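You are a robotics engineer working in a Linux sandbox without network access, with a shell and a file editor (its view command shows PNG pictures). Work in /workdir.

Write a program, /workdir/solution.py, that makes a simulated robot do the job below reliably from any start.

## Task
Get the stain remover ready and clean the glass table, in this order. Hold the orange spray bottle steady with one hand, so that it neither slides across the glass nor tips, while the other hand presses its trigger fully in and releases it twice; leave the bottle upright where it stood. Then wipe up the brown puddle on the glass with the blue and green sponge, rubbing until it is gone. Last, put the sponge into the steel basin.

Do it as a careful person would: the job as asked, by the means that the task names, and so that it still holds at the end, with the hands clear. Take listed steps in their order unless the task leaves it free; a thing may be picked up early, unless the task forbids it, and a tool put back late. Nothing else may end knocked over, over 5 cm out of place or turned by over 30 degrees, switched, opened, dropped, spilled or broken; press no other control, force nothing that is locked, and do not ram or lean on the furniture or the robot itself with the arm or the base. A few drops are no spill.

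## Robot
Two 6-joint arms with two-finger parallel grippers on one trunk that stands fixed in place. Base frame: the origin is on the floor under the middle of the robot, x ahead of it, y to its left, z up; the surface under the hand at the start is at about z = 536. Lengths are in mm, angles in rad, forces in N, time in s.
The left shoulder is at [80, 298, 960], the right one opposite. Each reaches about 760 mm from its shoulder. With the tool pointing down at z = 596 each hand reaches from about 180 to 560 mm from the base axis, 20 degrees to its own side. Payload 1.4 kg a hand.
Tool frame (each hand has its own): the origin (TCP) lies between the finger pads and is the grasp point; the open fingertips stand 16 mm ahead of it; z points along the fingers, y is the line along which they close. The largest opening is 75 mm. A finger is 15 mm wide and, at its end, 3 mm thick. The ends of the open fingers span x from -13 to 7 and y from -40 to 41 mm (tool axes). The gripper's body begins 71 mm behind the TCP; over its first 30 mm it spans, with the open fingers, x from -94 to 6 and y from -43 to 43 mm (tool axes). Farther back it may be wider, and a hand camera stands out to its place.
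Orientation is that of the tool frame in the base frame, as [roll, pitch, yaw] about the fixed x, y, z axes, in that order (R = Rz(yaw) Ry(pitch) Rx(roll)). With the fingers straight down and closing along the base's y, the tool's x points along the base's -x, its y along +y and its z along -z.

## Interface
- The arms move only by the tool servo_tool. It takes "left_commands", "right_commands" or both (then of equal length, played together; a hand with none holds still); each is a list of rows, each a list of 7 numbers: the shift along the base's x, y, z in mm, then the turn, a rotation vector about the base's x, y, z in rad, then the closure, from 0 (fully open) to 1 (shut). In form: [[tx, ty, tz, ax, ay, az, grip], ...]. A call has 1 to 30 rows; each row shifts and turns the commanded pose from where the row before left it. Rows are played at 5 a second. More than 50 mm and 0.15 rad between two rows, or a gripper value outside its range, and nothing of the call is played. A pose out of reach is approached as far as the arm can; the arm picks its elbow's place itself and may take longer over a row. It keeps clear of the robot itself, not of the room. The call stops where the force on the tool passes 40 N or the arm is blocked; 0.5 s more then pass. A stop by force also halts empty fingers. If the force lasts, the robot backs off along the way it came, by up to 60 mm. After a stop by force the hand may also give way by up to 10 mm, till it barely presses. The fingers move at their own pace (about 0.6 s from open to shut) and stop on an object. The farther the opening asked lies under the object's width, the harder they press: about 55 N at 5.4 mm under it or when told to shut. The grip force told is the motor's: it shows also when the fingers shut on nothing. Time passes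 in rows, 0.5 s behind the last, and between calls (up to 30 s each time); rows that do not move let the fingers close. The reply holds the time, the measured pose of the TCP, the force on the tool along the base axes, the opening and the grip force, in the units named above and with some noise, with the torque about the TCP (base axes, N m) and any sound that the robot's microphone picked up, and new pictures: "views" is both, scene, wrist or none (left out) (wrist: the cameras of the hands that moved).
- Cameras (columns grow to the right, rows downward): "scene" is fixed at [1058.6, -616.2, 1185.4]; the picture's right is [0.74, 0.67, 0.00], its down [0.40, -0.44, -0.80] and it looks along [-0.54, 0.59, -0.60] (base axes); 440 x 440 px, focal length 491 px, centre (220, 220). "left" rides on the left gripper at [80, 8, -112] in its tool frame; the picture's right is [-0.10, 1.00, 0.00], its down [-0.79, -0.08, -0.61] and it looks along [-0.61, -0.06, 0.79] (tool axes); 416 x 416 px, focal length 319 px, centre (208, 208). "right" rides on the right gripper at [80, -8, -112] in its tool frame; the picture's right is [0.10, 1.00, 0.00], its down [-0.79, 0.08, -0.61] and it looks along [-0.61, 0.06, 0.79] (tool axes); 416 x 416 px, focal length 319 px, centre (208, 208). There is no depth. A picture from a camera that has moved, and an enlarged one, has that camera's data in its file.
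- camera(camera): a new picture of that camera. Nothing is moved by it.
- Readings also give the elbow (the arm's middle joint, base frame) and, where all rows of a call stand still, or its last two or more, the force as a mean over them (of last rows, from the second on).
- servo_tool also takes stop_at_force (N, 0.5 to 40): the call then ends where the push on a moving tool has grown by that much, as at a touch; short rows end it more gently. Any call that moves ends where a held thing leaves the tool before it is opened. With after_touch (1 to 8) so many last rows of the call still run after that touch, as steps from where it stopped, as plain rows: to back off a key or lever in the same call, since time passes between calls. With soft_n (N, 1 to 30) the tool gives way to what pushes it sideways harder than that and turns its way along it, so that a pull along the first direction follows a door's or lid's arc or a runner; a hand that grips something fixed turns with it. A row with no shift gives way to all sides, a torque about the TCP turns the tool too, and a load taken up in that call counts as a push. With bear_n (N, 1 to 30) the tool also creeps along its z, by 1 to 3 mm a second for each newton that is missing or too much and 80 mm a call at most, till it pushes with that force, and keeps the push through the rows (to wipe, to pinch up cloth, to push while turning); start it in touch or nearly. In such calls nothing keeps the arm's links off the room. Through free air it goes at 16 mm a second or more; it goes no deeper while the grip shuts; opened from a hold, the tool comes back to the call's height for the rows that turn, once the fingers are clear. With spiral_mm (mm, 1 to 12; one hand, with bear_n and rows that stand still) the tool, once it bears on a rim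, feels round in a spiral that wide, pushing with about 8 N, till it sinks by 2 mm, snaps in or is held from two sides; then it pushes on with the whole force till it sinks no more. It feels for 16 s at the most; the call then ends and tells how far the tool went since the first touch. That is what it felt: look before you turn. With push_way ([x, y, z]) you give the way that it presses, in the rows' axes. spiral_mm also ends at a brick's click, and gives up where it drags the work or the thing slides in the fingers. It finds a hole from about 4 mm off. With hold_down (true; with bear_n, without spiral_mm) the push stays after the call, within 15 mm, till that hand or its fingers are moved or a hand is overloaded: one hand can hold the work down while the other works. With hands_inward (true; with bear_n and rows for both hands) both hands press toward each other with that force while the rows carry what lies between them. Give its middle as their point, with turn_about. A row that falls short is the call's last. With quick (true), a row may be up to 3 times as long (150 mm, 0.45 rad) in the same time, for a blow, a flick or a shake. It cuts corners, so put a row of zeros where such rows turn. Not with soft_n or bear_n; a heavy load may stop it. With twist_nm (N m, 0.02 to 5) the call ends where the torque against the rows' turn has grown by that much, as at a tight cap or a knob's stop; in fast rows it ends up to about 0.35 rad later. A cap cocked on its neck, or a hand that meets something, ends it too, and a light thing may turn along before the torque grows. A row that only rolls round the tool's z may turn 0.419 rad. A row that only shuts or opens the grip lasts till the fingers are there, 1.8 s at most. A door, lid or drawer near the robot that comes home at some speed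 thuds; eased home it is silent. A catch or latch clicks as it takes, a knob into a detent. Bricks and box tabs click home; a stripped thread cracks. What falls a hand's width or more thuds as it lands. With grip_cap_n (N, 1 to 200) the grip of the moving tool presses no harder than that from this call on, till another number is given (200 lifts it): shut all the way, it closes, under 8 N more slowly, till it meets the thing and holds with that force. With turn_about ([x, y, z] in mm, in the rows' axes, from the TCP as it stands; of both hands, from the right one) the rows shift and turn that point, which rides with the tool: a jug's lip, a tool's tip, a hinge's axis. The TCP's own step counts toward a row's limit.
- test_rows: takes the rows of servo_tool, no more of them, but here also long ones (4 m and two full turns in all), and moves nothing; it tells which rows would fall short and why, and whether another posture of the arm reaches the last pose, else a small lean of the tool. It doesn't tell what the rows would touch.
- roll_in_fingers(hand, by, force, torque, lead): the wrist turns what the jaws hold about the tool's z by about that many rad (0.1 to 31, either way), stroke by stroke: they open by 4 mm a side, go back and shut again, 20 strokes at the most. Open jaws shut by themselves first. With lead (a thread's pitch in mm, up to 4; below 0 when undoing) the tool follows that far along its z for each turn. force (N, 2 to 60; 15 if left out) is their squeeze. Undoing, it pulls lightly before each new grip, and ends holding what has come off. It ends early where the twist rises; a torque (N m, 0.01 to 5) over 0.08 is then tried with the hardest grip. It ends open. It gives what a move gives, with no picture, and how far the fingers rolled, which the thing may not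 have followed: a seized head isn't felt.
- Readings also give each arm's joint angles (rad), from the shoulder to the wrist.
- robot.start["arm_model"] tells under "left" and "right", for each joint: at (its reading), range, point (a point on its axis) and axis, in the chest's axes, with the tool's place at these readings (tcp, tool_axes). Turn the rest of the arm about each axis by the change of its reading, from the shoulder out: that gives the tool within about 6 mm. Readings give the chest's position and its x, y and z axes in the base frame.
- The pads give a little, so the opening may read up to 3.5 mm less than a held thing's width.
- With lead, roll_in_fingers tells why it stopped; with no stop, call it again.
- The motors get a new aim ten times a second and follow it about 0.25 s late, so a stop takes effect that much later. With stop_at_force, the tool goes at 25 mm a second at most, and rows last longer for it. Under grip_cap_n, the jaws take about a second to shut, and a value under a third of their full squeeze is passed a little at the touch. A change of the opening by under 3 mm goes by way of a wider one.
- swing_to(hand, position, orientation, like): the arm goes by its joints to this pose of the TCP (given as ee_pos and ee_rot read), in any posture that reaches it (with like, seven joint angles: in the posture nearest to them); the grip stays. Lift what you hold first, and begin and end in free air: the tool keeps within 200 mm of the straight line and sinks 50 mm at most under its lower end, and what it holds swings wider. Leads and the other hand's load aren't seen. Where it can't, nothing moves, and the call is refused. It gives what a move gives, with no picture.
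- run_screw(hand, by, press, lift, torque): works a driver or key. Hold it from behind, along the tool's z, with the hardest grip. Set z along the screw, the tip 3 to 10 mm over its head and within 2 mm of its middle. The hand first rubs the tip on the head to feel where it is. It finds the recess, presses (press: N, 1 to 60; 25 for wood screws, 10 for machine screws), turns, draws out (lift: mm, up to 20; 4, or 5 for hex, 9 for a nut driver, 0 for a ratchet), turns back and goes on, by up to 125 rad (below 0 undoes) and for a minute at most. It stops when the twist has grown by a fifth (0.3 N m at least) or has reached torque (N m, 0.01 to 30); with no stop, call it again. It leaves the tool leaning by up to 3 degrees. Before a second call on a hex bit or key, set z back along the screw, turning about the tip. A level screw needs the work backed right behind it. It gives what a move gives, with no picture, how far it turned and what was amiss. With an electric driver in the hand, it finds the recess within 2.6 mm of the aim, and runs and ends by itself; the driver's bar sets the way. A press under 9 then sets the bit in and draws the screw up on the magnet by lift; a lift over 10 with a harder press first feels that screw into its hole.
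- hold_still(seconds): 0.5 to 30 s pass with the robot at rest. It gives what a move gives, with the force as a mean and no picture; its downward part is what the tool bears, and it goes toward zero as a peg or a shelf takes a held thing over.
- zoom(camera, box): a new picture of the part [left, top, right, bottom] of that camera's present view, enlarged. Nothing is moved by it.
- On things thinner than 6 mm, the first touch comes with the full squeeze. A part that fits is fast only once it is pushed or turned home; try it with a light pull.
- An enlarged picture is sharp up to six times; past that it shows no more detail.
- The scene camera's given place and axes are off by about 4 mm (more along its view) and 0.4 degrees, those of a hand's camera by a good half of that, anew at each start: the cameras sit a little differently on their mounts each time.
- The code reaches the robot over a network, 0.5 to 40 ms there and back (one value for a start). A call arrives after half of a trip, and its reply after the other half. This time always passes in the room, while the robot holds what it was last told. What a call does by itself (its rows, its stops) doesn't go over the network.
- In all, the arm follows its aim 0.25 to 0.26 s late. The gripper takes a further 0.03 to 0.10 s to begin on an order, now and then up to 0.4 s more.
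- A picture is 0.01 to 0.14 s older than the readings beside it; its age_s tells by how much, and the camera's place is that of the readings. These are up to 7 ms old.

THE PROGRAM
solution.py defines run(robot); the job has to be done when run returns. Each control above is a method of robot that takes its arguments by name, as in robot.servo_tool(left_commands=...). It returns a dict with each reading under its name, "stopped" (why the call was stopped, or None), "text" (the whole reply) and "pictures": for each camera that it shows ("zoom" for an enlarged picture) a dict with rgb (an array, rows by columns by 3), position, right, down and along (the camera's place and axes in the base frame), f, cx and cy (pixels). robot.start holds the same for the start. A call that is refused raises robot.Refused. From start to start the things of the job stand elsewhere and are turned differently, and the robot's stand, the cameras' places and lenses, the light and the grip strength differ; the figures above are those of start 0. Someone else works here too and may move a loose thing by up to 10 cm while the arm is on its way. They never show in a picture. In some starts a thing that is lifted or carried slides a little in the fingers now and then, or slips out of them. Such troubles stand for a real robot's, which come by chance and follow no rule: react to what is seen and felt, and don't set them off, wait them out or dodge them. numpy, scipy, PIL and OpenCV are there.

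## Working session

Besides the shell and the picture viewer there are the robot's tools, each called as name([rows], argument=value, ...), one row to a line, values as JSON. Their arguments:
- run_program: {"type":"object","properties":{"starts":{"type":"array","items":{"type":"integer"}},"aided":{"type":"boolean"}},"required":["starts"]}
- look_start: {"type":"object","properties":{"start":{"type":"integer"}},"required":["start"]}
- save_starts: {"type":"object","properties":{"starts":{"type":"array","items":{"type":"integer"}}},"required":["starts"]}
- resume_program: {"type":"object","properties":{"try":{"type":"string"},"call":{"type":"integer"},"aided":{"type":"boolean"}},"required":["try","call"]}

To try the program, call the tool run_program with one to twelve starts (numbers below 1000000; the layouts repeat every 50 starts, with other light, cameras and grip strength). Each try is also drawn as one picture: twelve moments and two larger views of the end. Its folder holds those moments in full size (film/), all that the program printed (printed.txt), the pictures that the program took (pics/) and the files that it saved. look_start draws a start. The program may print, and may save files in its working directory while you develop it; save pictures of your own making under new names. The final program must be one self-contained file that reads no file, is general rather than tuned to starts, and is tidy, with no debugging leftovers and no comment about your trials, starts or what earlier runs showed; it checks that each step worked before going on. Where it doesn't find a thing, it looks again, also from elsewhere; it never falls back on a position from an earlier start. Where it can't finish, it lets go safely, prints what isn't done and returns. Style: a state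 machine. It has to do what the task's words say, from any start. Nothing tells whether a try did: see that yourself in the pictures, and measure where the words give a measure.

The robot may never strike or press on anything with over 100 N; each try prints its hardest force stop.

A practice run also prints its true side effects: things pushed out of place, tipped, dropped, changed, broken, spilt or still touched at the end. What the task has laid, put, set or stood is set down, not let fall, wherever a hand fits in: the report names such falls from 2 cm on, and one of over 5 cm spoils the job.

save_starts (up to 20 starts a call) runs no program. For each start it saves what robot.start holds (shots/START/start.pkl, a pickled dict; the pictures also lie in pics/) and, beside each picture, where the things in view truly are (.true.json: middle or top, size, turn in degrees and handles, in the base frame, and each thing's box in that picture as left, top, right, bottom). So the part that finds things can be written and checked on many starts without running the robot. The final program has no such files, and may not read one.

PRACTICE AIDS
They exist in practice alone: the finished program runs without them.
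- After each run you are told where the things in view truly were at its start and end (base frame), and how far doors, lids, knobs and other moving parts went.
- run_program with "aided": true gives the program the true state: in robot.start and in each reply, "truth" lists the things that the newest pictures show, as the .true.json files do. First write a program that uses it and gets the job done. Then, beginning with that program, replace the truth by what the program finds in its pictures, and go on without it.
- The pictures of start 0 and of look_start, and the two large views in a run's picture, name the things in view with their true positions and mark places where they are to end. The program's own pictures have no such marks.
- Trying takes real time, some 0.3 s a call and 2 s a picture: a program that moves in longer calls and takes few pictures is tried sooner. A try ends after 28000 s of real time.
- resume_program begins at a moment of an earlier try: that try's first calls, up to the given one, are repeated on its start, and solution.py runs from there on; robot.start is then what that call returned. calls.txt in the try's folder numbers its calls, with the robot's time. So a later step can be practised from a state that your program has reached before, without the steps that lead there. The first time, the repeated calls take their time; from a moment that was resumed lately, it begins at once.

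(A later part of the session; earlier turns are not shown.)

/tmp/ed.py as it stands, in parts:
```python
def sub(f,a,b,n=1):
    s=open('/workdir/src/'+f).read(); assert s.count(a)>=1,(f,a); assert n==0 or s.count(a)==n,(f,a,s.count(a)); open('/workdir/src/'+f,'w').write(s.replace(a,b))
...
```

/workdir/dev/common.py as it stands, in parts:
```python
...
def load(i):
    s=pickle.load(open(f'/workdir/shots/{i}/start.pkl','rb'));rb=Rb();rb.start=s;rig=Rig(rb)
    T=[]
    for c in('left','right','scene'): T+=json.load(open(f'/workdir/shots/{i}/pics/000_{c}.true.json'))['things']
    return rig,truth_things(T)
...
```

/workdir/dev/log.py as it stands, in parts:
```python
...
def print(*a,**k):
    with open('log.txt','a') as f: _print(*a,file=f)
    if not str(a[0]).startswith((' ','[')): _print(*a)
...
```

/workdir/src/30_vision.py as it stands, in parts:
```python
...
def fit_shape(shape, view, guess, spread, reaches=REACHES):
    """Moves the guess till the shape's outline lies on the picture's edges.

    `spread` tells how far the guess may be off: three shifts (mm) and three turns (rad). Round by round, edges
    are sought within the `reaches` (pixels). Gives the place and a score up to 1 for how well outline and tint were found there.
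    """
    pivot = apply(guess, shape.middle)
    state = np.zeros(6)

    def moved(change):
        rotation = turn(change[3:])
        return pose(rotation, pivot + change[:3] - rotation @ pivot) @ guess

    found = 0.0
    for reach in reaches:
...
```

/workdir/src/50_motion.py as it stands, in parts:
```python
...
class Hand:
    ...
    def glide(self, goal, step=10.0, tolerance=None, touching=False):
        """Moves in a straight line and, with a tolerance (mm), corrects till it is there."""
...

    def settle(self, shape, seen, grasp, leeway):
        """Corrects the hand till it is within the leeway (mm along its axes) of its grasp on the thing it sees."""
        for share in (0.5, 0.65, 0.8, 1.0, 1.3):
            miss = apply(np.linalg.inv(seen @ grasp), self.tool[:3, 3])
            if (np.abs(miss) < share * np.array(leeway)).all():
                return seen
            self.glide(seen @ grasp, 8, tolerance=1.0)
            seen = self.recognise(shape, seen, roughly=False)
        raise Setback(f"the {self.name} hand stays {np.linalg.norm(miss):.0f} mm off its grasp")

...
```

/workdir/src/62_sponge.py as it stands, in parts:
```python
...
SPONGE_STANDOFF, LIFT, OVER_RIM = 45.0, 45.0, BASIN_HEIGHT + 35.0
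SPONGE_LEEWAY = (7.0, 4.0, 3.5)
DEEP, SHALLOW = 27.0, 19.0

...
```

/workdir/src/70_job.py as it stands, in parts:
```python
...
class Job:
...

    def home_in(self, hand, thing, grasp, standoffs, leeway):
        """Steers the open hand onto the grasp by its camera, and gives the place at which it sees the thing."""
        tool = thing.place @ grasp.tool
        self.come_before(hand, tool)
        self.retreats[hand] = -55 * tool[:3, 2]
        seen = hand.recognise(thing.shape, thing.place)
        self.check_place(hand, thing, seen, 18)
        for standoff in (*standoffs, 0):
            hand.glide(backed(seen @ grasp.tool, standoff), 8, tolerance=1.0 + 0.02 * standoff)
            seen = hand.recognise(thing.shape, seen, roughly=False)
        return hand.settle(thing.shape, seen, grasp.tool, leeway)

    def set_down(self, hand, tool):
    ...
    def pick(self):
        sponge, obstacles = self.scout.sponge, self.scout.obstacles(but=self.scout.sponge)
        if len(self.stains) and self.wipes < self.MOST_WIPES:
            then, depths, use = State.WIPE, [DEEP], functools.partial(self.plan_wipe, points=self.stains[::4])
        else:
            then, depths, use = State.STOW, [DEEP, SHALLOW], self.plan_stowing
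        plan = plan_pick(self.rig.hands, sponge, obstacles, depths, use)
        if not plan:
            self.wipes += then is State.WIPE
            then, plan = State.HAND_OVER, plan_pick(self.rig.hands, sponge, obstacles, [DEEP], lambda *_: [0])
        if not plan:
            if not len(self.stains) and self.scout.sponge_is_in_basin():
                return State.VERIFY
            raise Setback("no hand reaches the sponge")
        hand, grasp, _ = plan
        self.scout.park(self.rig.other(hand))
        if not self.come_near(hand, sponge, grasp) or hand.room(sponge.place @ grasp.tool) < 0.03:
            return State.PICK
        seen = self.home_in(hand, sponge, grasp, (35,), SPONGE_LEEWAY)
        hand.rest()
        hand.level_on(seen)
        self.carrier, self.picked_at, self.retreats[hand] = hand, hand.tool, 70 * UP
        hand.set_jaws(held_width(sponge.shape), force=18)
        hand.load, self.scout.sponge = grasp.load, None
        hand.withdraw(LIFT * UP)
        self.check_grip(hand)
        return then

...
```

```bash
cd /workdir; cat runs/075_start527/log.txt | cut -c1-230 | head -80
```

```text
[0] t=0 survey
     [6] fit orange 224 scene [ 382.  -104.1] 0.89
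     [7] rim [ 574. -396.] 0.75
     [8] rim [ 572. -398.] 0.80
     [10] fit blue-green 32 scene [468.9 194.1] 0.99
     [10] fit blue-green 62 scene [474.8 179.5] 0.55
[10] t=5 aim
     [14] fit orange 224 scene [ 382. -104.] 0.89
     [15] see right orange [0.86, 0.87] c0.91 d[16.  11.2 -1.9] r[ 0.7 -2.1  1.3] rel[ 53.1 -25.1 262.5] sh[0. 0. 0.] tw[0. 0. 0.]
     [19] fit orange 224 scene [ 382.  -104.1] 0.90
     [20] see left orange [0.83, 0.82] c0.89 d[15.4 -2.6  5.1] r[-0.4 -1.  -0.8] rel[-141.3  -11.7  205.9] sh[0. 0. 0.] tw[0. 0. 0.]
[20] t=22 take_hold
     home left [-10.3   0.  210.8] z [0.87, 0.0, -0.5]  room0.77 gap32
     [23] see left orange [0.94, 0.93] c0.95 d[ 4.3  1.3 -0.2] r[ 1.8  0.2 -0.1] rel[-62.4  -4.8 234. ] sh[-16.3   1.4  -3.3] tw[0.4 1.  0.8]
     [25] see left orange [0.93] c0.93 d[-2.2 -0.8  0.3] r[ 0.6  0.3 -0.1] rel[-44.4   1.6 230.5] sh[-16.3   1.4  -3.3] tw[0.4 1.  0.8]
     [27] see left orange [0.96] c0.96 d[-1.2  1.1  1.2] r[-0.5 -0.1 -0.1] rel[ -7.9   0.3 209.8] sh[-16.3   1.4  -3.3] tw[0.4 1.  0.8]
     [31] see left orange [0.95] c0.96 d[1.  0.5 1.1] r[-0.2 -0.2 -0.1] rel[-10.1   0.1 209.6] sh[-16.3   1.4  -3.3] tw[0.4 1.  0.8]
     miss [0.9 0.1 0.8] [0.4 0.2 0.1]
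    holder left 23.8 54.3
[34] t=37 reach_trigger
     [35] see right orange [0.87, 0.87] c0.89 d[-1.2 -1.1  3.9] r[ 0.3 -0.4  0.1] rel[ 51.9 -22.3 258.5] sh[-13.3  -9.8   2.8] tw[-0.7  2.1 -1.3]
     [38] see right orange [0.94, 0.94] c0.90 d[ 0.9  4.1 -3.3] r[-1.8  1.5 -0.2] rel[ 29.2  12.8 194.7] sh[-11.4  -8.1  -0.8] tw[-1.   2.5 -1.4]
     home right [  7.7 -10.  147.5] z [-0.32, -0.46, -0.83] (+1, 56, 35,-10) m 6.7 room0.00 gap6
     [41] see right orange [0.91, 0.91] c0.82 d[ 0.5 -0.7  0.8] r[-0.1  0.2 -0.4] rel[ 24.5  15.5 188.6] sh[-13.4 -13.6   2.4] tw[ 0.9  1.1 -1.2]
     [48] see right orange [0.89] c0.78 d[-0.1 -0.1 -0.1] r[ 0.   0.1 -0.1] rel[ 20.3  10.3 178.3] sh[-13.4 -13.6   2.4] tw[ 0.9  1.1 -1.2]
     [52] see right orange [0.85] c0.79 d[-0.3  0.6  0.2] r[-0.  0. -0.] rel[ 16.3  -0.4 163.8] sh[-13.4 -13.6   2.4] tw[ 0.9  1.1 -1.2]
     [60] see right orange [0.77] c0.59 d[-2.8 -0.7  0.6] r[ 0.3 -0.6 -1.1] rel[  7.4  -5.9 144.4] sh[-13.4 -13.6   2.4] tw[ 0.9  1.1 -1.2]
     [68] see right orange [0.78] c0.61 d[-1.7 -1.2  0.9] r[-0.  -0.3 -1. ] rel[  7.8  -5.6 144.3] sh[-13.4 -13.6   2.4] tw[ 0.9  1.1 -1.2]
     [76] see right orange [0.78] c0.59 d[-3.5 -2.1  0.2] r[-0.  -0.2 -0.8] rel[  7.9  -6.3 144.3] sh[-13.4 -13.6   2.4] tw[ 0.9  1.1 -1.2]
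     [84] see right orange [0.79] c0.60 d[-5.4 -2.2  0.2] r[-0.3  0.5 -0.9] rel[  7.9  -5.1 144.7] sh[-13.4 -13.6   2.4] tw[ 0.9  1.1 -1.2]
     [90] see right orange [0.78] c0.60 d[-4.9 -1.9 -0.1] r[-0.2  0.5 -0.9] rel[  8.6  -4.2 145.5] sh[-13.4 -13.6   2.4] tw[ 0.9  1.1 -1.2]
     [98] see right orange [0.78] c0.60 d[-3.9 -1.4 -0.6] r[-0.1  0.1 -1. ] rel[  8.6  -4.4 145.5] sh[-13.4 -13.6   2.4] tw[ 0.9  1.1 -1.2]
Setback while reaching for the trigger: the right hand stays 6 mm off its grasp
     [100] fit orange 224 scene [180.9 398.3] 0.67
     [101] fit orange 224 scene [170.2 397.9] 0.63
     [102] fit orange 224 scene [475.5  76.9] 0.19
     [102] rim [ 574. -396.] 0.79
     [103] rim [ 572. -398.] 0.83
   ! text 106 servo_tool right hand out of reach, approached as far as the arm can: row 5 (row 5: joint 4 at its end (1 is at the shoulder); short by 10.0 mm and 0.0 rad)
   ! text 107 servo_tool right hand out of reach, approached as far as the arm can: row 1 (row 1: joint 4 at its end (1 is at the shoulder); short by 20.0 mm and 0.035 rad)
   ! text 113 test_rows right hand would fall short: row 1 (row 1: joint 4 at its end (1 is at the shoulder); short by 17.0 mm and 0.035 rad; another posture of the arm reaches the last pose)
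   ! text 114 test_rows right hand would fall short: row 1 (row 1: joint 4 at its end (1 is at the shoulder); short by 17.0 mm and 0.035 rad; another posture of the arm reaches the last pose)
   ! text 115 test_rows right hand would fall short: row 1 (row 1: joint 4 at its end (1 is at the shoulder); short by 23.0 mm and 0.017 rad; another posture of the arm reaches the last pose)
   ! text 116 test_rows right hand would fall short: row 1 (row 1: joint 4 at its end (1 is at the shoulder); short by 17.0 mm and 0.035 rad; another posture of the arm reaches the last pose)
   ! text 117 test_rows right hand would fall short: row 1 (row 1: joint 4 at its end (1 is at the shoulder); short by 23.0 mm and 0.017 rad; another posture of the arm reaches the last pose)
   ! text 118 test_rows right hand would fall short: row 1 (row 1: joint 4 at its end (1 is at the shoulder); short by 23.0 mm and 0.017 rad; another posture of the arm reaches the last pose)
   ! text 119 test_rows right hand would fall short: row 1 (row 1: joint 4 at its end (1 is at the shoulder); short by 17.0 mm and 0.035 rad; another posture of the arm reaches the last pose)
   ! text 120 test_rows right hand would fall short: row 1 (row 1: joint 4 at its end (1 is at the shoulder); short by 17.0 mm and 0.035 rad; another posture of the arm reaches the last pose)
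   ! text 121 test_rows right hand would fall short: row 1 (row 1: joint 4 at its end (1 is at the shoulder); short by 23.0 mm and 0.017 rad; another posture of the arm reaches the last pose)
   ! text 122 test_rows right hand would fall short: row 1 (row 1: joint 4 at its end (1 is at the shoulder); short by 17.0 mm and 0.035 rad; another posture of the arm reaches the last pose)
   ! text 123 test_rows right hand would fall short: row 1 (row 1: joint 4 at its end (1 is at the shoulder); short by 23.0 mm and 0.017 rad; another posture of the arm reaches the last pose)
   ! text 124 test_rows right hand would fall short: row 1 (row 1: joint 4 at its end (1 is at the shoulder); short by 23.0 mm and 0.017 rad; another posture of the arm reaches the last pose)
[124] t=99 survey
   ! text 125 test_rows right hand would fall short: row 1 (row 1: joint 4 at its end (1 is at the shoulder); short by 17.0 mm and 0.035 rad; another posture of the arm reaches the last pose)
   ! text 126 test_rows right hand would fall short: row 1 (row 1: joint 4 at its end (1 is at the shoulder); short by 17.0 mm and 0.035 rad; another posture of the arm reaches the last pose)
   ! text 127 test_rows right hand would fall short: row 1 (row 1: joint 4 at its end (1 is at the shoulder); short by 23.0 mm and 0.017 rad; another posture of the arm reaches the last pose)
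   ! text 128 test_rows right hand would fall short: row 1 (row 1: joint 4 at its end (1 is at the shoulder); short by 17.0 mm and 0.035 rad; another posture of the arm reaches the last pose)
   ! text 129 test_rows right hand would fall short: row 1 (row 1: joint 4 at its end (1 is at the shoulder); short by 23.0 mm and 0.017 rad; another posture of the arm reaches the last pose)
   ! text 130 test_rows right hand would fall short: row 1 (row 1: joint 4 at its end (1 is at the shoulder); short by 23.0 mm and 0.017 rad; another posture of the arm reaches the last pose)
Setback while finding the things: the right arm has no free route
     [132] fit orange 224 scene [ 354.9 -114.5] 0.77
     [133] fit orange 224 scene [181.9 398.2] 0.65
     [134] fit orange 224 scene [167.5 397.9] 0.64
     [134] rim [ 574. -396.] 0.79
     [135] rim [ 572. -398.] 0.83
[135] t=99 survey
Setback while finding the things: the right arm has no free route
     [137] fit orange 224 scene [ 354.8 -114.2] 0.79
     [138] fit orange 224 scene [182.1 398.4] 0.67
     [139] fit orange 224 scene [167.6 397.9] 0.64
     [139] rim [ 574. -396.] 0.78
     [140] rim [ 572. -398.] 0.83
[140] t=99 survey
Setback while finding the things: the right arm has no free route
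     [142] fit orange 224 scene [ 355.2 -113.8] 0.80
     [142] rim [ 574. -396.] 0.79
     [143] rim [ 572. -398.] 0.83
[143] t=99 survey
Setback while finding the things: the right arm has no free route
     [145] fit orange 224 scene [ 355.4 -113.6] 0.81
```

View /workdir/runs/075_start527/film.png

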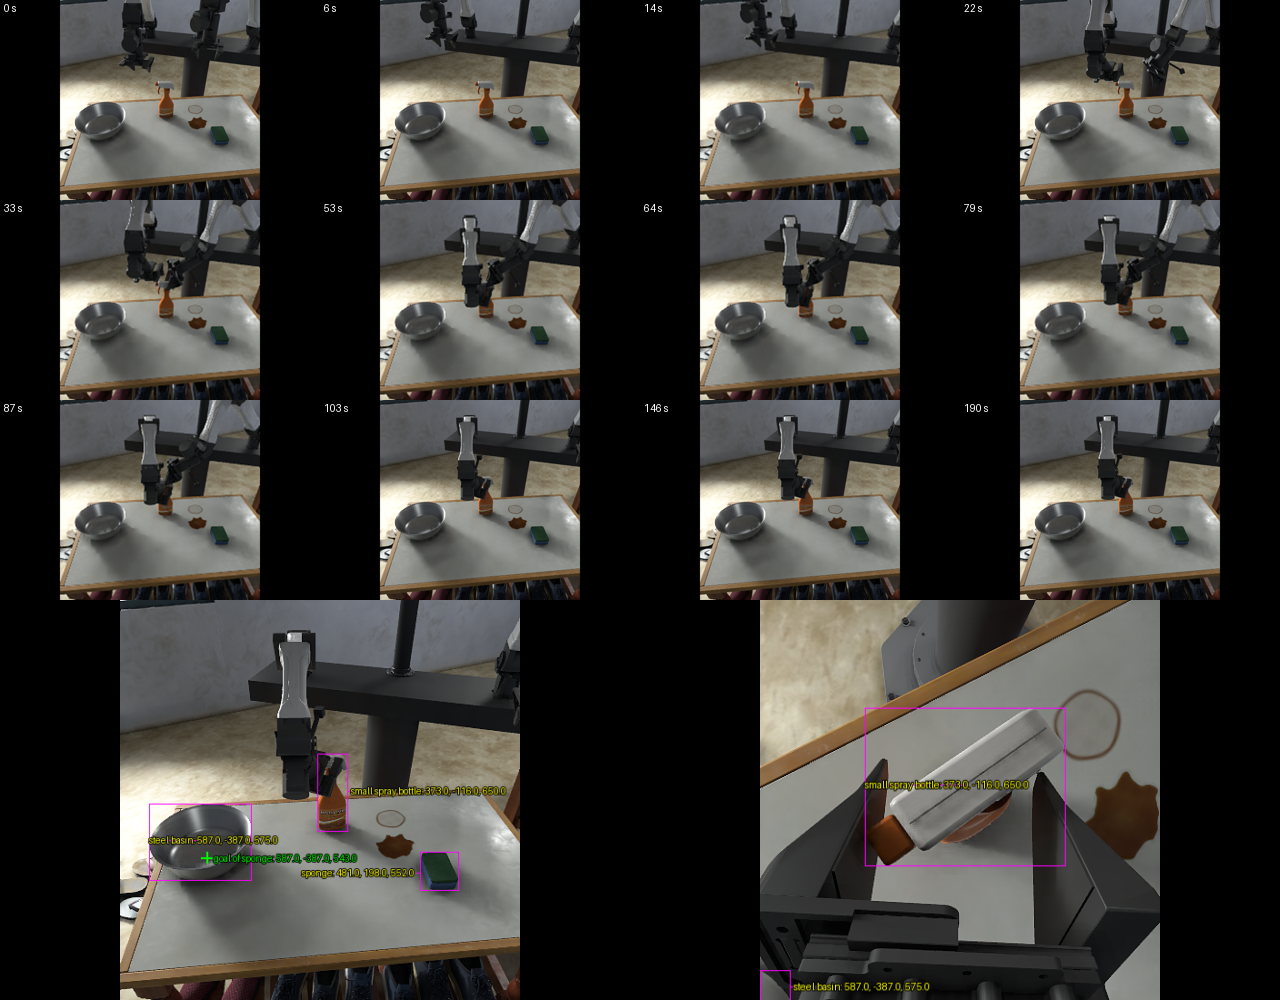

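```bash
cd /workdir; grep -E '^(3[5-9]|4[0-9]|5[0-9]|60|9[0-9]|10[0-9]|11[0-2]) ' runs/075_start527/moves.txt | cut -c1-260; python3 -c "
import pickle;s=pickle.load(open('shots/0/start.pkl','rb'));print(s['arm_model']['right']['range'],s['arm_model']['left']['range'])"; grep -h 'home' runs/07[05]_start*27/log.txt runs/075_start577/log.txt runs/06*_start*[27]7/log.txt
```

```text
37 right 16 sum [ 22.9  35.8 -68.5] [-5.6  3.8  3.2] from [ 390.5 -150.4  793.7] pos [417.8, -113.1, 728.3] rot [2.978, -0.476, 3.135] q [0.325, 1.478, 0.0, 0.583, 1.485, 1.264, 0.309] F [-11.6, -5.1, 3.3] 74.9 0.2 
40 right 2 sum [ 1.3  5.5 -2.7] [-1.7 -0.3 -1.6] from [ 413.9 -114.3  724.8] pos [419.1, -108.5, 722.9] rot [3.004, -0.47, 3.101] q [0.335, 1.499, 0.0, 0.555, 1.482, 1.274, 0.347] F [-8.9, -2.5, 2.9] 74.9 0.0 
42 right 2 sum [-11.2   0.3 -11.7] [-0.3  2.3  0.6] from [ 415.5 -108.7  720.9] pos [410.2, -108.5, 709.4] rot [3.016, -0.501, 3.103] q [0.342, 1.536, 0.0, 0.552, 1.482, 1.274, 0.347] F [-2.5, -1.2, 2.3] 74.9 0.2 
43 right 1 sum [ 9.5  3.8 13.6] [ 0.9 -2.2  0.1] from [ 404.2 -108.8  707.5] pos [426.6, -101.1, 719.2] rot [2.986, -0.433, 3.121] q [0.346, 1.52, 0.0, 0.504, 1.47, 1.274, 0.347] F [-10.0, -3.8, 3.4] 74.9 0.0 
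44 right 1 sum [-10.3  -4.2  -7.6] [-1.2  2.6 -0.6] from [ 418.7 -103.   722.7] pos [410.4, -106.9, 711.4] rot [3.02, -0.499, 3.098] q [0.344, 1.531, 0.0, 0.553, 1.482, 1.274, 0.354] F [5.1, 0.8, -1.7] 74.9 0.0 
45 right 1 sum [5.6 1.5 6.7] [ 0.5 -1.3  0.2] from [ 408.7 -107.1  714.5] pos [415.3, -105.3, 714.0] rot [3.011, -0.48, 3.103] q [0.344, 1.527, 0.0, 0.539, 1.48, 1.274, 0.354] F [2.3, 0.2, -1.9] 74.9 0.0 
46 right 1 sum [-4.4 -1.7 -1.3] [-0.4  1.   0. ] from [ 415.8 -105.   721.1] pos [407.4, -108.4, 712.5] rot [3.025, -0.511, 3.096] q [0.344, 1.524, 0.0, 0.571, 1.485, 1.274, 0.354] F [5.2, 2.6, -3.2] 74.9 0.0 
47 right 1 sum [-2.3 -1.1 -8. ] [-0.2  0.6 -0. ] from [ 410.6 -107.   719.2] pos [412.6, -106.6, 712.4] rot [3.014, -0.491, 3.1] q [0.344, 1.529, 0.0, 0.55, 1.48, 1.274, 0.354] F [-6.6, -1.3, 1.8] 74.9 0.0 
49 right 3 sum [-11.3   2.4 -14.6] [-0.6  1.9  0.8] from [ 408.8 -107.9  710.2] pos [400.4, -106.3, 696.5] rot [3.032, -0.529, 3.105] q [0.354, 1.571, 0.0, 0.548, 1.478, 1.272, 0.353] F [-11.5, -4.2, 3.3] 74.9 0.1 
50 right 1 sum [ 7.4  2.  11.4] [ 0.9 -1.4 -0.3] from [ 397.4 -105.7  694.6] pos [404.7, -104.4, 699.4] rot [3.024, -0.513, 3.107] q [0.354, 1.566, 0.0, 0.536, 1.478, 1.272, 0.354] F [-4.9, -1.5, -0.9] 74.9 0.0 
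51 right 1 sum [-7.4 -3.4 -6.7] [-0.9  1.6  0. ] from [ 406.1 -103.2  706.1] pos [400.8, -106.0, 698.2] rot [3.032, -0.529, 3.103] q [0.354, 1.567, 0.0, 0.55, 1.48, 1.272, 0.354] F [-4.0, -1.6, 0.1] 74.9 0.0 
53 right 3 sum [-14.3   5.  -22.9] [-0.6  1.9  0.5] from [ 398.8 -106.6  699.2] pos [395.2, -104.7, 685.5] rot [3.037, -0.541, 3.109] q [0.363, 1.606, 0.0, 0.529, 1.477, 1.272, 0.353] F [-5.1, -4.2, 5.5] 74.9 0.1 
54 right 1 sum [-2.5  0.9 -0.7] [-0.   0.5 -0. ] from [ 386.1 -102.5  677.2] pos [389.6, -105.7, 680.9] rot [3.047, -0.561, 3.103] q [0.365, 1.616, 0.0, 0.538, 1.478, 1.272, 0.356] F [-4.9, -4.6, 3.6] 74.9 0.1 
55 right 1 sum [6.6 3.6 9.8] [ 0.9 -1.5  0.5] from [ 383.7 -102.9  676. ] pos [389.8, -104.8, 680.6] rot [3.044, -0.555, 3.112] q [0.368, 1.613, 0.0, 0.545, 1.47, 1.274, 0.353] F [10.4, 0.4, -6.4] 74.9 0.1 
56 right 1 sum [-3.8 -0.1 -3.4] [-0.5  1.  -0.4] from [ 390.8 -100.2  685.6] pos [389.5, -104.7, 680.4] rot [3.046, -0.557, 3.11] q [0.368, 1.616, 0.0, 0.539, 1.473, 1.272, 0.353] F [6.0, -1.0, -1.4] 74.9 0.1 
57 right 1 sum [2.5 2.  4.4] [ 0.3 -0.6 -0.1] from [ 387.2 -101.2  682.1] pos [391.0, -99.2, 681.1] rot [3.033, -0.544, 3.115] q [0.377, 1.611, 0.0, 0.539, 1.463, 1.264, 0.36] F [-2.4, -3.2, -0.9] 74.9 0.1 
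58 right 1 sum [-3.7 -4.7 -8.1] [-0.4  1.1 -0.1] from [390.4 -98.5 686.4] pos [388.9, -100.5, 678.7] rot [3.039, -0.557, 3.112] q [0.375, 1.625, 0.0, 0.525, 1.475, 1.264, 0.358] F [6.4, 0.5, -3.3] 74.9 0.0 
59 right 1 sum [4.9 1.6 8.5] [ 0.4 -1.1  0. ] from [ 386.6 -103.   677.2] pos [389.5, -100.3, 679.3] rot [3.035, -0.55, 3.114] q [0.375, 1.611, 0.0, 0.55, 1.456, 1.265, 0.36] F [0.9, -0.3, -2.7] 74.9 0.1 
91 right 1 sum [-6.7 -3.4 -0.7] [-0.1  1.  -1.4] from [ 379.  -105.   688.4] pos [374.0, -109.1, 681.6] rot [3.039, -0.546, 3.033] q [0.354, 1.426, 0.0, 0.934, 1.239, 1.243, 0.414] F [11.2, 2.1, -8.4] 74.8 0.1 
92 right 1 sum [-7.1 -0.3 -3.4] [-0.3  1.3  0.7] from [ 373.7 -108.4  687.1] pos [372.5, -109.7, 681.5] rot [3.042, -0.551, 3.03] q [0.354, 1.424, 0.0, 0.942, 1.236, 1.243, 0.415] F [14.6, 2.1, -7.6] 74.8 0.1 
93 right 1 sum [0.9 0.9 1.4] [ 0.1 -0.1 -0. ] from [ 367.3 -108.9  683. ] pos [372.1, -109.7, 681.4] rot [3.042, -0.551, 3.03] q [0.354, 1.422, 0.0, 0.944, 1.236, 1.243, 0.415] F [6.2, -1.2, -5.6] 74.9 0.1 
94 right 1 sum [-2.4 -0.4 -3. ] [-0.2  0.6  0. ] from [ 369.3 -108.1  683.6] pos [371.6, -109.6, 681.0] rot [3.042, -0.553, 3.03] q [0.354, 1.424, 0.0, 0.944, 1.236, 1.243, 0.415] F [5.6, -0.3, -3.6] 74.9 0.1 
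95 right 1 sum [2.9 0.6 4.9] [-0.  -0.6  0.2] from [ 367.4 -108.7  679.6] pos [371.6, -109.6, 681.4] rot [3.044, -0.553, 3.032] q [0.354, 1.426, 0.0, 0.941, 1.239, 1.243, 0.414] F [4.6, -2.1, -6.3] 74.9 0.1 
96 right 1 sum [-3.  -0.2  0.1] [ 0.1  0.7 -0.1] from [ 371. -108.  684.] pos [371.3, -109.6, 681.3] rot [3.044, -0.553, 3.03] q [0.354, 1.424, 0.0, 0.944, 1.237, 1.243, 0.415] F [11.3, 0.6, -7.4] 74.9 0.0 
97 right 1 sum [-2.  -0.3 -2.8] [-0.2  0.6 -0.1] from [ 368.9 -108.2  683.3] pos [371.1, -109.7, 681.1] rot [3.044, -0.555, 3.03] q [0.354, 1.424, 0.0, 0.944, 1.237, 1.243, 0.415] F [5.4, -1.7, -4.6] 74.9 0.1 
104 right 1 sum [ 3.8 -1.   1.5] [ 0.1 -1.  -0.1] from [ 367.3 -108.7  679.6] pos [371.0, -110.1, 681.3] rot [3.044, -0.557, 3.03] q [0.354, 1.424, 0.0, 0.944, 1.239, 1.243, 0.415] F [0.0, -2.2, -5.1] 74.9 0.0 
105 right 3 sum [0. 0. 0.] [0. 0. 0.] from [ 371.1 -109.7  681.1] pos [371.0, -110.0, 681.3] rot [3.044, -0.557, 3.03] q [0.354, 1.424, 0.0, 0.944, 1.239, 1.243, 0.415] F [1.9, -1.5, -5.2] 74.9 0.0 
106 right 6 sum [ 28.1 -10.1  41.5] [-0.2  0.6  0.1] from [ 371.1 -109.7  681.1] pos [376.7, -116.8, 708.3] rot [3.093, -0.6, 2.999] q [0.339, 1.435, 0.0, 0.833, 1.398, 1.26, 0.415] F [2.1, -0.1, -5.5] 74.9 0.1 
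107 right 1 sum [22.5 -3.  14.3] [ 1.8 -2.2  0.4] from [ 376.7 -116.8  708.3] pos [378.2, -116.8, 710.2] rot [3.087, -0.599, 2.998] q [0.337, 1.433, 0.0, 0.826, 1.405, 1.258, 0.412] F [5.8, 2.7, -8.9] 74.9 0.0 
108 left 2 sum [ 20.2 -47.1  55.8] [-10.8  -7.7  -4.8] from [359.7 -54.  691.6] pos [379.9, -103.5, 750.3] rot [3.142, 1.025, 1.85] q [0.789, 0.852, 0.0, 1.998, -0.672, 1.148, -0.278] F [-2.2, 0.3, 0.7] 23.8 53.8 
109 left 3 sum [0. 0. 0.] [0. 0. 0.] from [ 379.9 -101.1  747.4] pos [365.4, -112.2, 751.5] rot [-3.086, 1.033, 1.848] q [0.806, 0.852, 0.0, 1.998, -0.67, 1.103, -0.271] F [-3.7, -0.5, 1.6] 74.7 0.1 
110 left 6 sum [-30.9  34.2  35.3] [-1.9  0.7 -3.5] from [ 379.9 -101.1  747.4] pos [348.6, -68.1, 779.0] rot [-3.083, 1.035, 1.853] q [0.757, 0.67, 0.0, 2.217, -0.693, 1.063, -0.3] F [3.0, -3.9, -3.1] 74.8 0.1 
112 left 23 sum [-17.4 398.6 121.3] [36.5 47.8 72. ] from [349.2 -67.1 782.8] pos [330.1, 328.3, 901.8] rot [3.14, 0.007, 3.135] q [-0.089, 0.204, 0.0, 1.915, 1.016, 1.571, -0.096] F [2.1, -0.8, -0.7] 74.8 0.0 
[[-2.58309, 3.01942], [-1.53589, 2.05949], [0.0, 0.0], [0.03491, 3.05433], [-1.53589, 1.53589], [0.03491, 3.10669], [-2.05949, 2.05949]] [[-2.58309, 3.01942], [-1.53589, 2.05949], [0.0, 0.0], [0.03491, 3.05433], [-1.53589, 1.53589], [0.03491, 3.10669], [-2.05949, 2.05949]]
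     home left [-10.3   0.  210.8] z [0.87, 0.0, -0.5]  room0.78 gap33
     home right [  7.7 -10.  147.5] z [-0.32, -0.46, -0.83] (+1, 56, 35,-10) m 6.7 room-0.00 gap5
     home left [-4.  0. 21.] z [0.0, 0.0, -1.0]  room0.30 gap465
     home right [-4.8  0.  22. ] z [0.17, 0.0, -0.98]  room0.65 gap234
     home left [-10.3   0.  210.8] z [0.87, 0.0, -0.5]  room0.77 gap32
     home right [  7.7 -10.  147.5] z [-0.32, -0.46, -0.83] (+1, 56, 35,-10) m 6.7 room0.00 gap6
     home right [-14.    0.  212.2] z [0.0, 0.0, -1.0]  room0.82 gap5
     home left [ 15.1  -4.  157.5] z [0.0, 0.67, -0.74] (+1, 48,  0,  0) m 4.4 room0.17 gap12
     home left [-4.  0. 21.] z [0.0, 0.0, -1.0]  room0.37 gap452
     home right [-4.8  0.  22. ] z [0.17, 0.0, -0.98]  room0.23 gap228
     home right [-14.    0.  212.2] z [0.0, 0.0, -1.0]  room0.82 gap-3
     home left [ 15.1  -4.  157.5] z [0.0, 0.67, -0.74] (+1, 48,  0,  0) m 4.4 room0.15 gap10
     home right [  5.9   0.  214.5] z [-0.17, -0.0, -0.98]  room0.52 gap3
     home left [ 14.9  -1.4 165.8] z [0.09, 0.76, -0.64] (+1, 40, -7, 20) m 5.9 room0.13 gap13
     home right [-14.    0.  212.2] z [0.0, 0.0, -1.0]  room0.83 gap10
     home left [ 15.1  -4.  157.5] z [0.0, 0.67, -0.74] (+1, 48,  0,  0) m 4.4 room0.15 gap12
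     home right [-14.    0.  212.2] z [0.0, 0.0, -1.0]  room0.83 gap-4
     home left [ 15.1  -4.  157.5] z [0.0, 0.67, -0.74] (+1, 48,  0,  0) m 4.4 room0.14 gap10
     home right [-14.    0.  212.2] z [0.0, 0.0, -1.0]  room0.83 gap-4
     home left [ 15.1  -4.  157.5] z [0.0, 0.67, -0.74] (+1, 48,  0,  0) m 4.4 room0.17 gap11
```

```bash
cd /workdir; ls runs | tail -30; grep -h 'home.*(' runs/06[6-9]*/log.txt runs/07*/log.txt | sed 's/.*(/(/' | sort -t m -k3 | awk '{print}' | head -100
```

```text
069_start414
069_start415
069_start416
069_start418
069_start419
069_start420
069_start456
069_start467
070_start506
070_start519
070_start521
070_start522
070_start523
070_start524
070_start525
070_start526
070_start527
070_start528
070_start529
070_start550
075_start11
075_start506
075_start521
075_start524
075_start525
075_start527
075_start550
075_start575
075_start577
075_start625
(+1, 56, 35,-10) m 6.7 room-0.00 gap5
(+1, 56, 35,-10) m 6.7 room0.00 gap6
(-1, 12, 14, -0) m 4.6 room0.02 gap14
(-1, 12, 28,-10) m 4.7 room0.03 gap12
(-1,  8, 21,-10) m 6.4 room0.04 gap13
(-1, 12, 14, -0) m 4.6 room0.05 gap13
(-1, 12, 14, -0) m 4.6 room0.05 gap14
(-1,  8, 21,-10) m 6.4 room0.06 gap13
(-1, 12, 35,-10) m 2.9 room0.06 gap9
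(-1, 12, 14, -0) m 4.6 room0.07 gap15
(-1, 16, 28,-10) m 3.2 room0.08 gap11
(-1, 16, 28,-10) m 3.2 room0.08 gap12
(-1, 12, 14, -0) m 4.6 room0.08 gap14
(-1, 12, 14, -0) m 4.6 room0.08 gap14
(-1, 12,  0,  0) m 2.2 room0.08 gap7
(-1,  8, 21,-10) m 6.4 room0.09 gap10
(-1, 16, 28,-10) m 3.2 room0.10 gap10
(-1, 16, 28,-10) m 3.2 room0.10 gap12
(-1,  0, -7, 20) m 4.3 room0.10 gap15
(-1,  8, 21,-10) m 6.4 room0.10 gap9
(-1,  8, 28,-10) m 6.2 room0.11 gap13
(+1, 24,-14, 20) m 5.9 room0.11 gap16
(-1, 12, 28,-10) m 4.7 room0.12 gap11
(-1,  8, 28,-10) m 6.2 room0.12 gap13
(+1, 24,-14, 20) m 5.9 room0.12 gap17
(-1,  8,  7, -0) m 5.1 room0.12 gap25
(-1,  0,  0,  0) m 4.7 room0.13 gap17
(-1,  8,  7, -0) m 5.1 room0.14 gap20
(-1,  8, 14, -0) m 5.6 room0.16 gap22
(+1, 48,  0,  0) m 4.4 room0.17 gap11
(+1, 48,  0,  0) m 4.4 room0.17 gap12
(-1,  8, 14, -0) m 5.6 room0.17 gap15
(-1,  0,  7, -0) m 6.4 room0.17 gap19
(+1, 16, 14, -0) m 7.5 room0.17 gap28
(+1, 16, 14, -0) m 7.5 room0.17 gap29
(-1,  0, 21, -0) m 6.6 room0.19 gap22
(-1,  8,  7, -0) m 5.1 room0.19 gap23
(-1,  0, 21, -0) m 6.6 room0.20 gap21
(+1, 32, -7, 20) m 6.7 room0.21 gap22
(+1, 24, -7, 10) m 6.5 room0.21 gap28
(-1,  0,  7, -0) m 6.4 room0.23 gap14
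(-1,  4, 28,-10) m 6.6 room0.23 gap18
(-1,  0,  7, -0) m 6.4 room0.24 gap14
(-1,  0,  7, -0) m 6.4 room0.24 gap16
(-1,  0,  7, -0) m 6.4 room0.24 gap16
(-1,  0,  7, -0) m 6.4 room0.24 gap17
(-1, 16, 14,-10) m 3.2 room0.24 gap6
(-1, 16, 14,-10) m 3.2 room0.24 gap7
(+1, 24, -7, 10) m 6.5 room0.25 gap21
(+1, 24, -7, 10) m 6.5 room0.25 gap23
(+1, 24, -7, 10) m 6.5 room0.25 gap23
(-1, 16, 14,-10) m 3.2 room0.25 gap7
(+1, 24, -7, 10) m 6.5 room0.26 gap21
(-1,  0,  0, 10) m 5.1 room0.26 gap21
(+1, 24, -7, 20) m 6.2 room0.26 gap30
(+1, 24, -7, 20) m 6.2 room0.26 gap31
(+1, 24, -7, 20) m 6.2 room0.26 gap31
(-1,  8, 14, -0) m 5.6 room0.28 gap22
(-1, 12, 14,-10) m 4.5 room0.29 gap11
(+1, 24, 35, 10) m 6.8 room0.29 gap28
(-1,  8, 21,-10) m 6.4 room0.30 gap13
(-1,  8, 14, -0) m 5.6 room0.30 gap20
(+1, 24, -0, 10) m 7.5 room0.31 gap19
(+1, 24,-14, -0) m 4.9 room0.31 gap19
(+1, 24,-14, -0) m 4.9 room0.31 gap20
(+1, 24, 14,  0) m 7.5 room0.31 gap23
(-1,  4,  7,  0) m 5.7 room0.31 gap24
(-1, 16,  7, -0) m 3.9 room0.38 gap8
```

```bash
cd /workdir; PYTHONPATH=/tmp python3 - <<'E'
from ed import sub
sub('30_vision.py','''    `spread` tells how far the guess may be off: three shifts (mm) and three turns (rad). Round by round, edges
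    are sought within the `reaches` (pixels). Gives the place and a score up to 1 for how well outline and tint were found there.
''','''    `spread` tells how far the guess may be off: three shifts (mm) and three turns (rad). Round by round, edges
    are sought within the `reaches` (pixels). Gives the place, and a score up to 1 for how well outline and tint
    were found there.
''')
sub('50_motion.py','''    def settle(self, shape, seen, grasp, leeway):
        """Corrects the hand till it is within the leeway (mm along its axes) of its grasp on the thing it sees."""
        for share in (0.5, 0.65, 0.8, 1.0, 1.3):
''','''    def settle(self, shape, seen, grasp, leeway, tolerance=1.0):
        """Moves the hand till it is within the leeway (mm along its axes) of its grasp on the thing it sees."""
        for share in (0.5, 0.5, 0.65, 0.8, 1.0, 1.3):
''')
sub('50_motion.py','''            self.glide(seen @ grasp, 8, tolerance=1.0)
''','''            self.glide(seen @ grasp, 8, tolerance)
''')
sub('70_job.py','''    def home_in(self, hand, thing, grasp, standoffs, leeway):''','''    def home_in(self, hand, thing, grasp, standoffs, leeway, tolerance=1.0):''')
sub('70_job.py','''        for standoff in (*standoffs, 0):
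''','''        for standoff in standoffs:
''')
sub('70_job.py','''        return hand.settle(thing.shape, seen, grasp.tool, leeway)
''','''        return hand.settle(thing.shape, seen, grasp.tool, leeway, tolerance)
''')
sub('70_job.py','''(35,), SPONGE_LEEWAY)''','''(35,), SPONGE_LEEWAY, SPONGE_TOLERANCE)''')
sub('62_sponge.py','''SPONGE_LEEWAY = (7.0, 4.0, 3.5)
''','''SPONGE_LEEWAY, SPONGE_TOLERANCE = (9.0, 6.0, 4.0), 3.5
''')
E
awk 'length>120' src/*; ls -t dev | head -70 | tr '\n' ' '; cat dev/common.py; grep -l plan_pumping dev/*.py
```

```text
tlat2.py lib.py tlat.py tstow3.py tstow2.py t1.py trim4.py trim3.py tpark.py tlow2.py tlow.py trim2.py trim.py t.py tstow.py pumplog.py tflip3.py tflip2.py tflip.py slide.py exp_bear.py pstat.py wstat.py twipe2.py a.png ps2.sh tseat.py tstowroute.py ttight.py tmoved.py exp_grip2.py chatter.py tfind3.py tfind2.py tcast4.py tcast3.py tcast2.py tcast.py fault.py pumpsum.py creep.py overlay.py log.py t22.py tall.py t21.py terr.py exp_grip.py exp_var.py tpump.py exp_slow.py troute.py tmeet.py exp_meet.py exp_pump2.py tpump2.py tab1.pkl tab-1.pkl mktab.py exp_sync.py ttab.py exp_servo.py exp_noise.py exp_joint.py tpinch2.py tpinch.py exp_close.py tsee.py tz2.py tzoom.py from lib import *
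from u import *
import pickle,json,time
np.set_printoptions(suppress=True,precision=0,linewidth=200)
class Rb: pass
def fakezoom(p,pt,half):
    v=View(p);c=v.project(pt);r=half*v.focal/v.depth(pt);k=220/r
    M=np.array([[k,0,220-k*(c[0]-.5)-.5],[0,k,220-k*(c[1]-.5)-.5]]);q=dict(p);q['rgb']=cv2.warpAffine(p['rgb'],M,(440,440),flags=cv2.INTER_CUBIC)
    q['f']=p['f']*k;q['cx']=220+k*(p['cx']-c[0]);q['cy']=220+k*(p['cy']-c[1]);return q
def truth_things(T):
    T={t['name']:t for t in T};o={}
    if 'small spray bottle' in T:
        b=T['small spray bottle'];B=standing(*b['centre'][:2],np.radians(b['yaw']+180));o['bottle']=Thing(BOTTLE,shifted(B,-8.3*B[:3,0]))
    if 'sponge' in T:
        k=np.array(T['sponge']['corners']);e=max((k[1]-k[0],k[2]-k[1]),key=lambda e:np.linalg.norm(e[:2]));o['sponge']=Thing(SPONGES[0],standing(*T['sponge']['centre'][:2],np.arctan2(e[1],e[0])))
    if 'steel basin' in T: o['basin']=Thing(BASIN,standing(*T['steel basin']['centre'][:2],0))
    return o
def load(i):
    s=pickle.load(open(f'/workdir/shots/{i}/start.pkl','rb'));rb=Rb();rb.start=s;rig=Rig(rb)
    T=[]
    for c in('left','right','scene'): T+=json.load(open(f'/workdir/shots/{i}/pics/000_{c}.true.json'))['things']
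    return rig,truth_things(T)
def pic(path):
    j=json.load(open(path[:-4]+'.json'));j['rgb']=np.array(Image.open(path).convert('RGB'));return j
def draw(rgb,v,shape,places):
    im=gam(np.asarray(rgb),.75).copy()
    for P,c in zip(places,((0,255,255),(255,0,255),(255,255,0))):
        for u in v.project(apply(P,outline(shape,v,P,3)[0])): cv2.circle(im,tuple(np.floor(u).astype(int).tolist()),0,c,-1)
    return im
dev/cover.py
dev/exp_pump.py
dev/lib.py
dev/tall.py
dev/tpump.py
dev/tpump2.py
```

```bash
cd /workdir; grep -h -B1 -A1 'out of reach' runs/0[5-7]*/log.txt | grep servo_tool | cut -c1-250 | head -30; cat runs/075_start524/log.txt | cut -c1-200 | sed -n 1,50p
```

```text
   ! text 64 servo_tool right hand out of reach, approached as far as the arm can: row 5 (row 5: the arm would meet the other arm; short by 6.0 mm and 0.0 rad)
   ! text 96 servo_tool right hand out of reach, approached as far as the arm can: row 3 (row 3: joint 4 at its end (1 is at the shoulder); short by 10.0 mm and 0.017 rad)
   ! text 106 servo_tool right hand out of reach, approached as far as the arm can: row 5 (row 5: joint 4 at its end (1 is at the shoulder); short by 10.0 mm and 0.0 rad)
   ! text 107 servo_tool right hand out of reach, approached as far as the arm can: row 1 (row 1: joint 4 at its end (1 is at the shoulder); short by 20.0 mm and 0.035 rad)
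[0] t=0 survey
     [6] fit orange 224 scene [ 465.  -111.6] 0.84
     [7] rim [ 672. -250.] 0.71
     [8] rim [ 672. -250.] 0.54
     [10] fit blue-green 32 scene [550.5 160.9] 0.98
     [10] fit blue-green 62 scene [565.2 167. ] 0.49
[10] t=4 aim
     [15] fit orange 224 scene [ 465.3 -111. ] 0.81
     [16] see left orange [0.17, 0.82] c0.71 d[-24.4 -25.2  13.6] r[-0.8 -3.1 -4.3] rel[ 46.6  39.1 113.4] sh[0. 0. 0.] tw[0. 0. 0.]
     [20] fit orange 224 scene [ 465.  -111.3] 0.81
     [21] see right orange [0.02, 0.74] c0.71 d[-28.2 -19.  -10.5] r[-1.   5.   3.6] rel[-40.7  -9.4 317.2] sh[0. 0. 0.] tw[0. 0. 0.]
[21] t=33 take_hold
     home right [ 17.    0.  216.1] z [0.0, 0.0, -1.0]  room0.61 gap1
     [24] see right orange [0.61, 0.6] c0.44 d[-1.4 -3.2 14.3] r[ 0.9  0.7 -0. ] rel[ 22.5  -1.4 256.8] sh[11.4 14.6 11.9] tw[ 1.  -5.  -3.6]
     [27] see right orange [0.59, 0.65, 0.59] c0.48 d[ 1.1 -2.4 12.6] r[ 0.8 -0.1 -0.2] rel[ 20.1   2.  242.7] sh[11.4 14.6 11.9] tw[ 1.  -5.  -3.6]
     [30] see right orange [0.66] c0.54 d[-0.2  0.1 -2.7] r[-0.  -0.1 -0.2] rel[ 16.9   0.2 220. ] sh[11.4 14.6 11.9] tw[ 1.  -5.  -3.6]
     [33] see right orange [0.68] c0.58 d[ 0.8  0.6 -2.4] r[-0.1 -0.1 -0.1] rel[ 16.7  -0.2 219. ] sh[11.4 14.6 11.9] tw[ 1.  -5.  -3.6]
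     [36] see right orange [0.77] c0.69 d[-0.4  0.3 -5.3] r[-0.4  0.2 -0.2] rel[ 15.8  -0.2 220.5] sh[11.4 14.6 11.9] tw[ 1.  -5.  -3.6]
     [39] see right orange [0.81] c0.74 d[-0.6  1.5 -2.1] r[-0.2 -0.2  0.3] rel[ 15.2  -1.1 219.3] sh[11.4 14.6 11.9] tw[ 1.  -5.  -3.6]
     miss [ 1.8 -1.1 -3.2] [ 0.4 -0.1 -0.4]
    holder right 23.8 48.1
[42] t=52 reach_trigger
     [43] see left orange [0.79, 0.79] c0.69 d[ 0.  -0.9  0.7] r[-0.   0.7  1.8] rel[ 47.1  37.9 112.5] sh[ 19.2  22.5 -10.7] tw[0.8 3.1 4.3]
   ! text 45 test_rows left hand would fall short: row 11, 12 (row 11: the arm would meet the robot's body; short by 4.0 mm and 0.017 rad; no clear posture reaches the last pose from here; it does wit
   ! text 46 test_rows left hand would fall short: row 11, 12 (row 11: the arm would meet the robot's body; short by 4.0 mm and 0.017 rad; no clear posture reaches the last pose from here; it does wit
   ! text 47 test_rows left hand would fall short: row 11, 12 (row 11: the arm would meet the robot's body; short by 4.0 mm and 0.017 rad; no clear posture reaches the last pose from here; it does wit
   ! text 48 test_rows left hand would fall short: row 11, 12 (row 11: the arm would meet the robot's body; short by 4.0 mm and 0.017 rad; no clear posture reaches the last pose from here; it does wit
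   ! text 49 test_rows left hand would fall short: row 11, 12 (row 11: the arm would meet the robot's body; short by 4.0 mm and 0.017 rad; no clear posture reaches the last pose from here; it does wit
   ! text 50 test_rows left hand would fall short: row 11, 12 (row 11: the arm would meet the robot's body; short by 4.0 mm and 0.017 rad; no clear posture reaches the last pose from here; it does wit
Setback while reaching for the trigger: the left arm has no free route
     [52] fit orange 224 scene [ 465.5 -111.3] 0.80
     [52] rim [ 672. -250.] 0.72
     [53] rim [ 672. -250.] 0.55
[60] t=70 survey
     [62] fit orange 224 scene [ 465.1 -111.5] 0.84
     [63] rim [ 672. -250.] 0.72
     [64] rim [ 672. -250.] 0.55
     [66] fit blue-green 32 scene [550.6 160.9] 0.98
     [66] fit blue-green 62 scene [564.  166.5] 0.48
[66] t=70 aim
     [70] fit orange 224 scene [ 465.1 -111.3] 0.82
     [71] see right orange [0.83, 0.84] c0.75 d[ 2.5 -5.6 -5.6] r[-4.4 -0.2 -1. ] rel[ 49.   76.4 124.6] sh[11.6 18.7 -2.7] tw[ 0.2 -5.4 -3.1]
     [75] fit orange 224 scene [ 465.1 -111.4] 0.82
     [76] see left orange [0.76, 0.76] c0.84 d[  4.6 -15.9  -9.9] r[-2.3  1.4 -0.4] rel[121.9   4.  302.7] sh[ 20.8  24.8 -11.9] tw[0.9 2.4 2.5]
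[76] t=85 take_hold
     home left [ 19.5   0.  215.5] z [-0.5, -0.0, -0.87]  room0.30 gap50
     [79] see left orange [0.94, 0.94] c0.92 d[3.5 4.1 9.8] r[-1.1 -2.3  0.5] rel[ 41.4   1.1 254.3] sh[11.6 34.5  2.6] tw[3.2 1.  3. ]
     [82] see left orange [0.95] c0.92 d[-1.9 -1.2  1.2] r[ 0.4 -0.3 -0.2] rel[ 40.4  -1.1 247.3] sh[11.6 34.5  2.6] tw[3.2 1.  3. ]
     [86] see left orange [0.94] c0.92 d[-1.1  0.9 -0.3] r[ 0.  -0.1 -0.2] rel[ 17.6  -1.8 216.8] sh[11.6 34.5  2.6] tw[3.2 1.  3. ]
     [89] see left orange [0.95] c0.93 d[-0.5 -0.6  1.2] r[ 0.1  0.1 -0.1] rel[ 20.1   0.2 214. ] sh[11.6 34.5  2.6] tw[3.2 1.  3. ]
```

```bash
cd /workdir/dev; cat ../src/[0-9]* > lib.py; cat tall.py; cat cover.py | head -40; ls ../shots | sort -n | tr '\n' ' '
```

```text
from common import *
import sys
P=pickle.load(open('puddles.pkl','rb'));base=P[1][0]-P[1][0].mean(0)
for i in eval(sys.argv[1]):
  rig,T=load(i)
  if len(T)<3: print(i,'missing');continue
  for k in range(int(sys.argv[2])):
    rng=np.random.default_rng(100*i+k);t=time.time()
    for h in rig.hands:
        h.twist=turn(np.radians(rng.normal(0,1,3)*(2.5,4,1.5)) *(k>0));h.shift=rng.normal(0,1,3)*(9,11,7)*(k>0);h.load=None
    obs=np.vstack([T['basin'].balls,T['sponge'].balls]);B=T['bottle'].place
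    plans=[(a,b,*p) for a,b in itertools.permutations(rig.hands) for p in plan_pumping(a,b,B,obs)]
    row=f"{i:2d}/{k} plans{len(plans):5d}"
    if plans:
        a,b,hold,pinch,s=max(plans,key=last);row+=f" {a.name[0]} s{s:5.1f} room{a.room(B@hold.grasp.tool):.2f},{b.room(B@pinch.tool):.2f}"
    pts=P[i][0] if i in P and len(P[i][0])>1400 else base+(372,122,536)
    obs=np.vstack([T['bottle'].balls,T['basin'].balls])
    pl=plan_pick(rig.hands,T['sponge'],obs,lambda h,l:plan_wipe(h,l,pts[::4],obs,24))
    if not pl: print(row,'NO PICK',bool(plan_pick(rig.hands,T['sponge'],obs,lambda h,l:[0])),flush=True);continue
    h,g,s=pl;w=plan_wipe(h,g.load,pts,obs,24)
    row+=f" | {h.name[0]} room{h.room(T['sponge'].place@g.tool):.2f} cov{w[1].mean():.2f}"
    tk=rig.other(h);h.load=g.load
    takings=list(sponge_grasps(SPONGES[0],[0]));tt=[replace(k,merit=k.merit+last(p)) for k in takings if (p:=plan_stowing(tk,k.load,T['basin'],obs))]
    ground=np.vstack([pts,apply(T['basin'].place,ring(0,60,60)),T['bottle'].place[:3,3],T['sponge'].place[:3,3]])
    H=plan_handover(h,tk,tt or takings,ground,pts,obs);row+=f" | tk{len(tt)} ho{len(H)}"
    if H:
        pl=plan_pick(rig.hands,Thing(SPONGES[0],H[0]),obs,lambda h,l:plan_stowing(h,l,T['basin'],obs))
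        if pl:
            st=plan_stowing(pl[0],pl[1].load,T['basin'],obs);S=st[0]@np.linalg.inv(pl[1].load.grasp)
            row+=f" {H[0][:2,3]} rooms{h.room(H[0]@g.load.grasp):.2f},{pl[0].room(H[0]@pl[1].tool):.2f},{pl[0].room(st[0]):.2f} fall{apply(S,(0,0,16))[2]-555:.0f}"
        else: row+=' NO STOW'
    print(row,f't{time.time()-t:.0f}',flush=True)
from lib import *
import pickle,json,time
class Rb: pass
rb=Rb();rb.start=pickle.load(open('/workdir/shots/0/start.pkl','rb'));rig=Rig(rb)
t0=time.time();n=0;bad=0
for i in range(30):
    T={t['name']:t for t in json.load(open(f'/workdir/shots/{i}/pics/000_scene.true.json'))['things']};c=T['small spray bottle']['centre'];ba=T['steel basin']['centre']
    obs=np.array([(ba[0]+90*np.cos(a),ba[1]+90*np.sin(a),578,42) for a in np.linspace(0,6.28,16)])
    row=''
    for yaw in [T['small spray bottle']['yaw']+180]+list(range(0,360,30)):
        B=standing(c[0],c[1],np.radians(yaw));B=shifted(B,-8.3*B[:3,0]);p=plan_pumping(rig,B,obs);n+=1
        if p: row+=' %s%s%2d'%(p[0][0].name[0],'U' if p[0][3].tool[2,0]>0 else 'd',p[0][3].merit)
        else: row+=' ----';bad+=1
    print('%2d'%i,c[:2],row)
print(bad,n,(time.time()-t0)/n)
0 1 2 3 4 5 6 7 8 9 10 11 12 13 14 15 16 17 18 19 20 21 22 23 24 25 26 27 28 29 53 54 58 61 62 64 66 68 70 72 73 74 75 76 77 78 79 125 175 525 600 601 602 603 604 605 606 607 608 609 610 611 612 613 614 615 616 617 618 619 620 621 622 623 624 625 626 627 628 629 650 651 652 653 654 655 656 657 658 659 660 661 662 663 664 665 666 667 668 669 670 671 672 673 674 675 676 677 678 679 
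```

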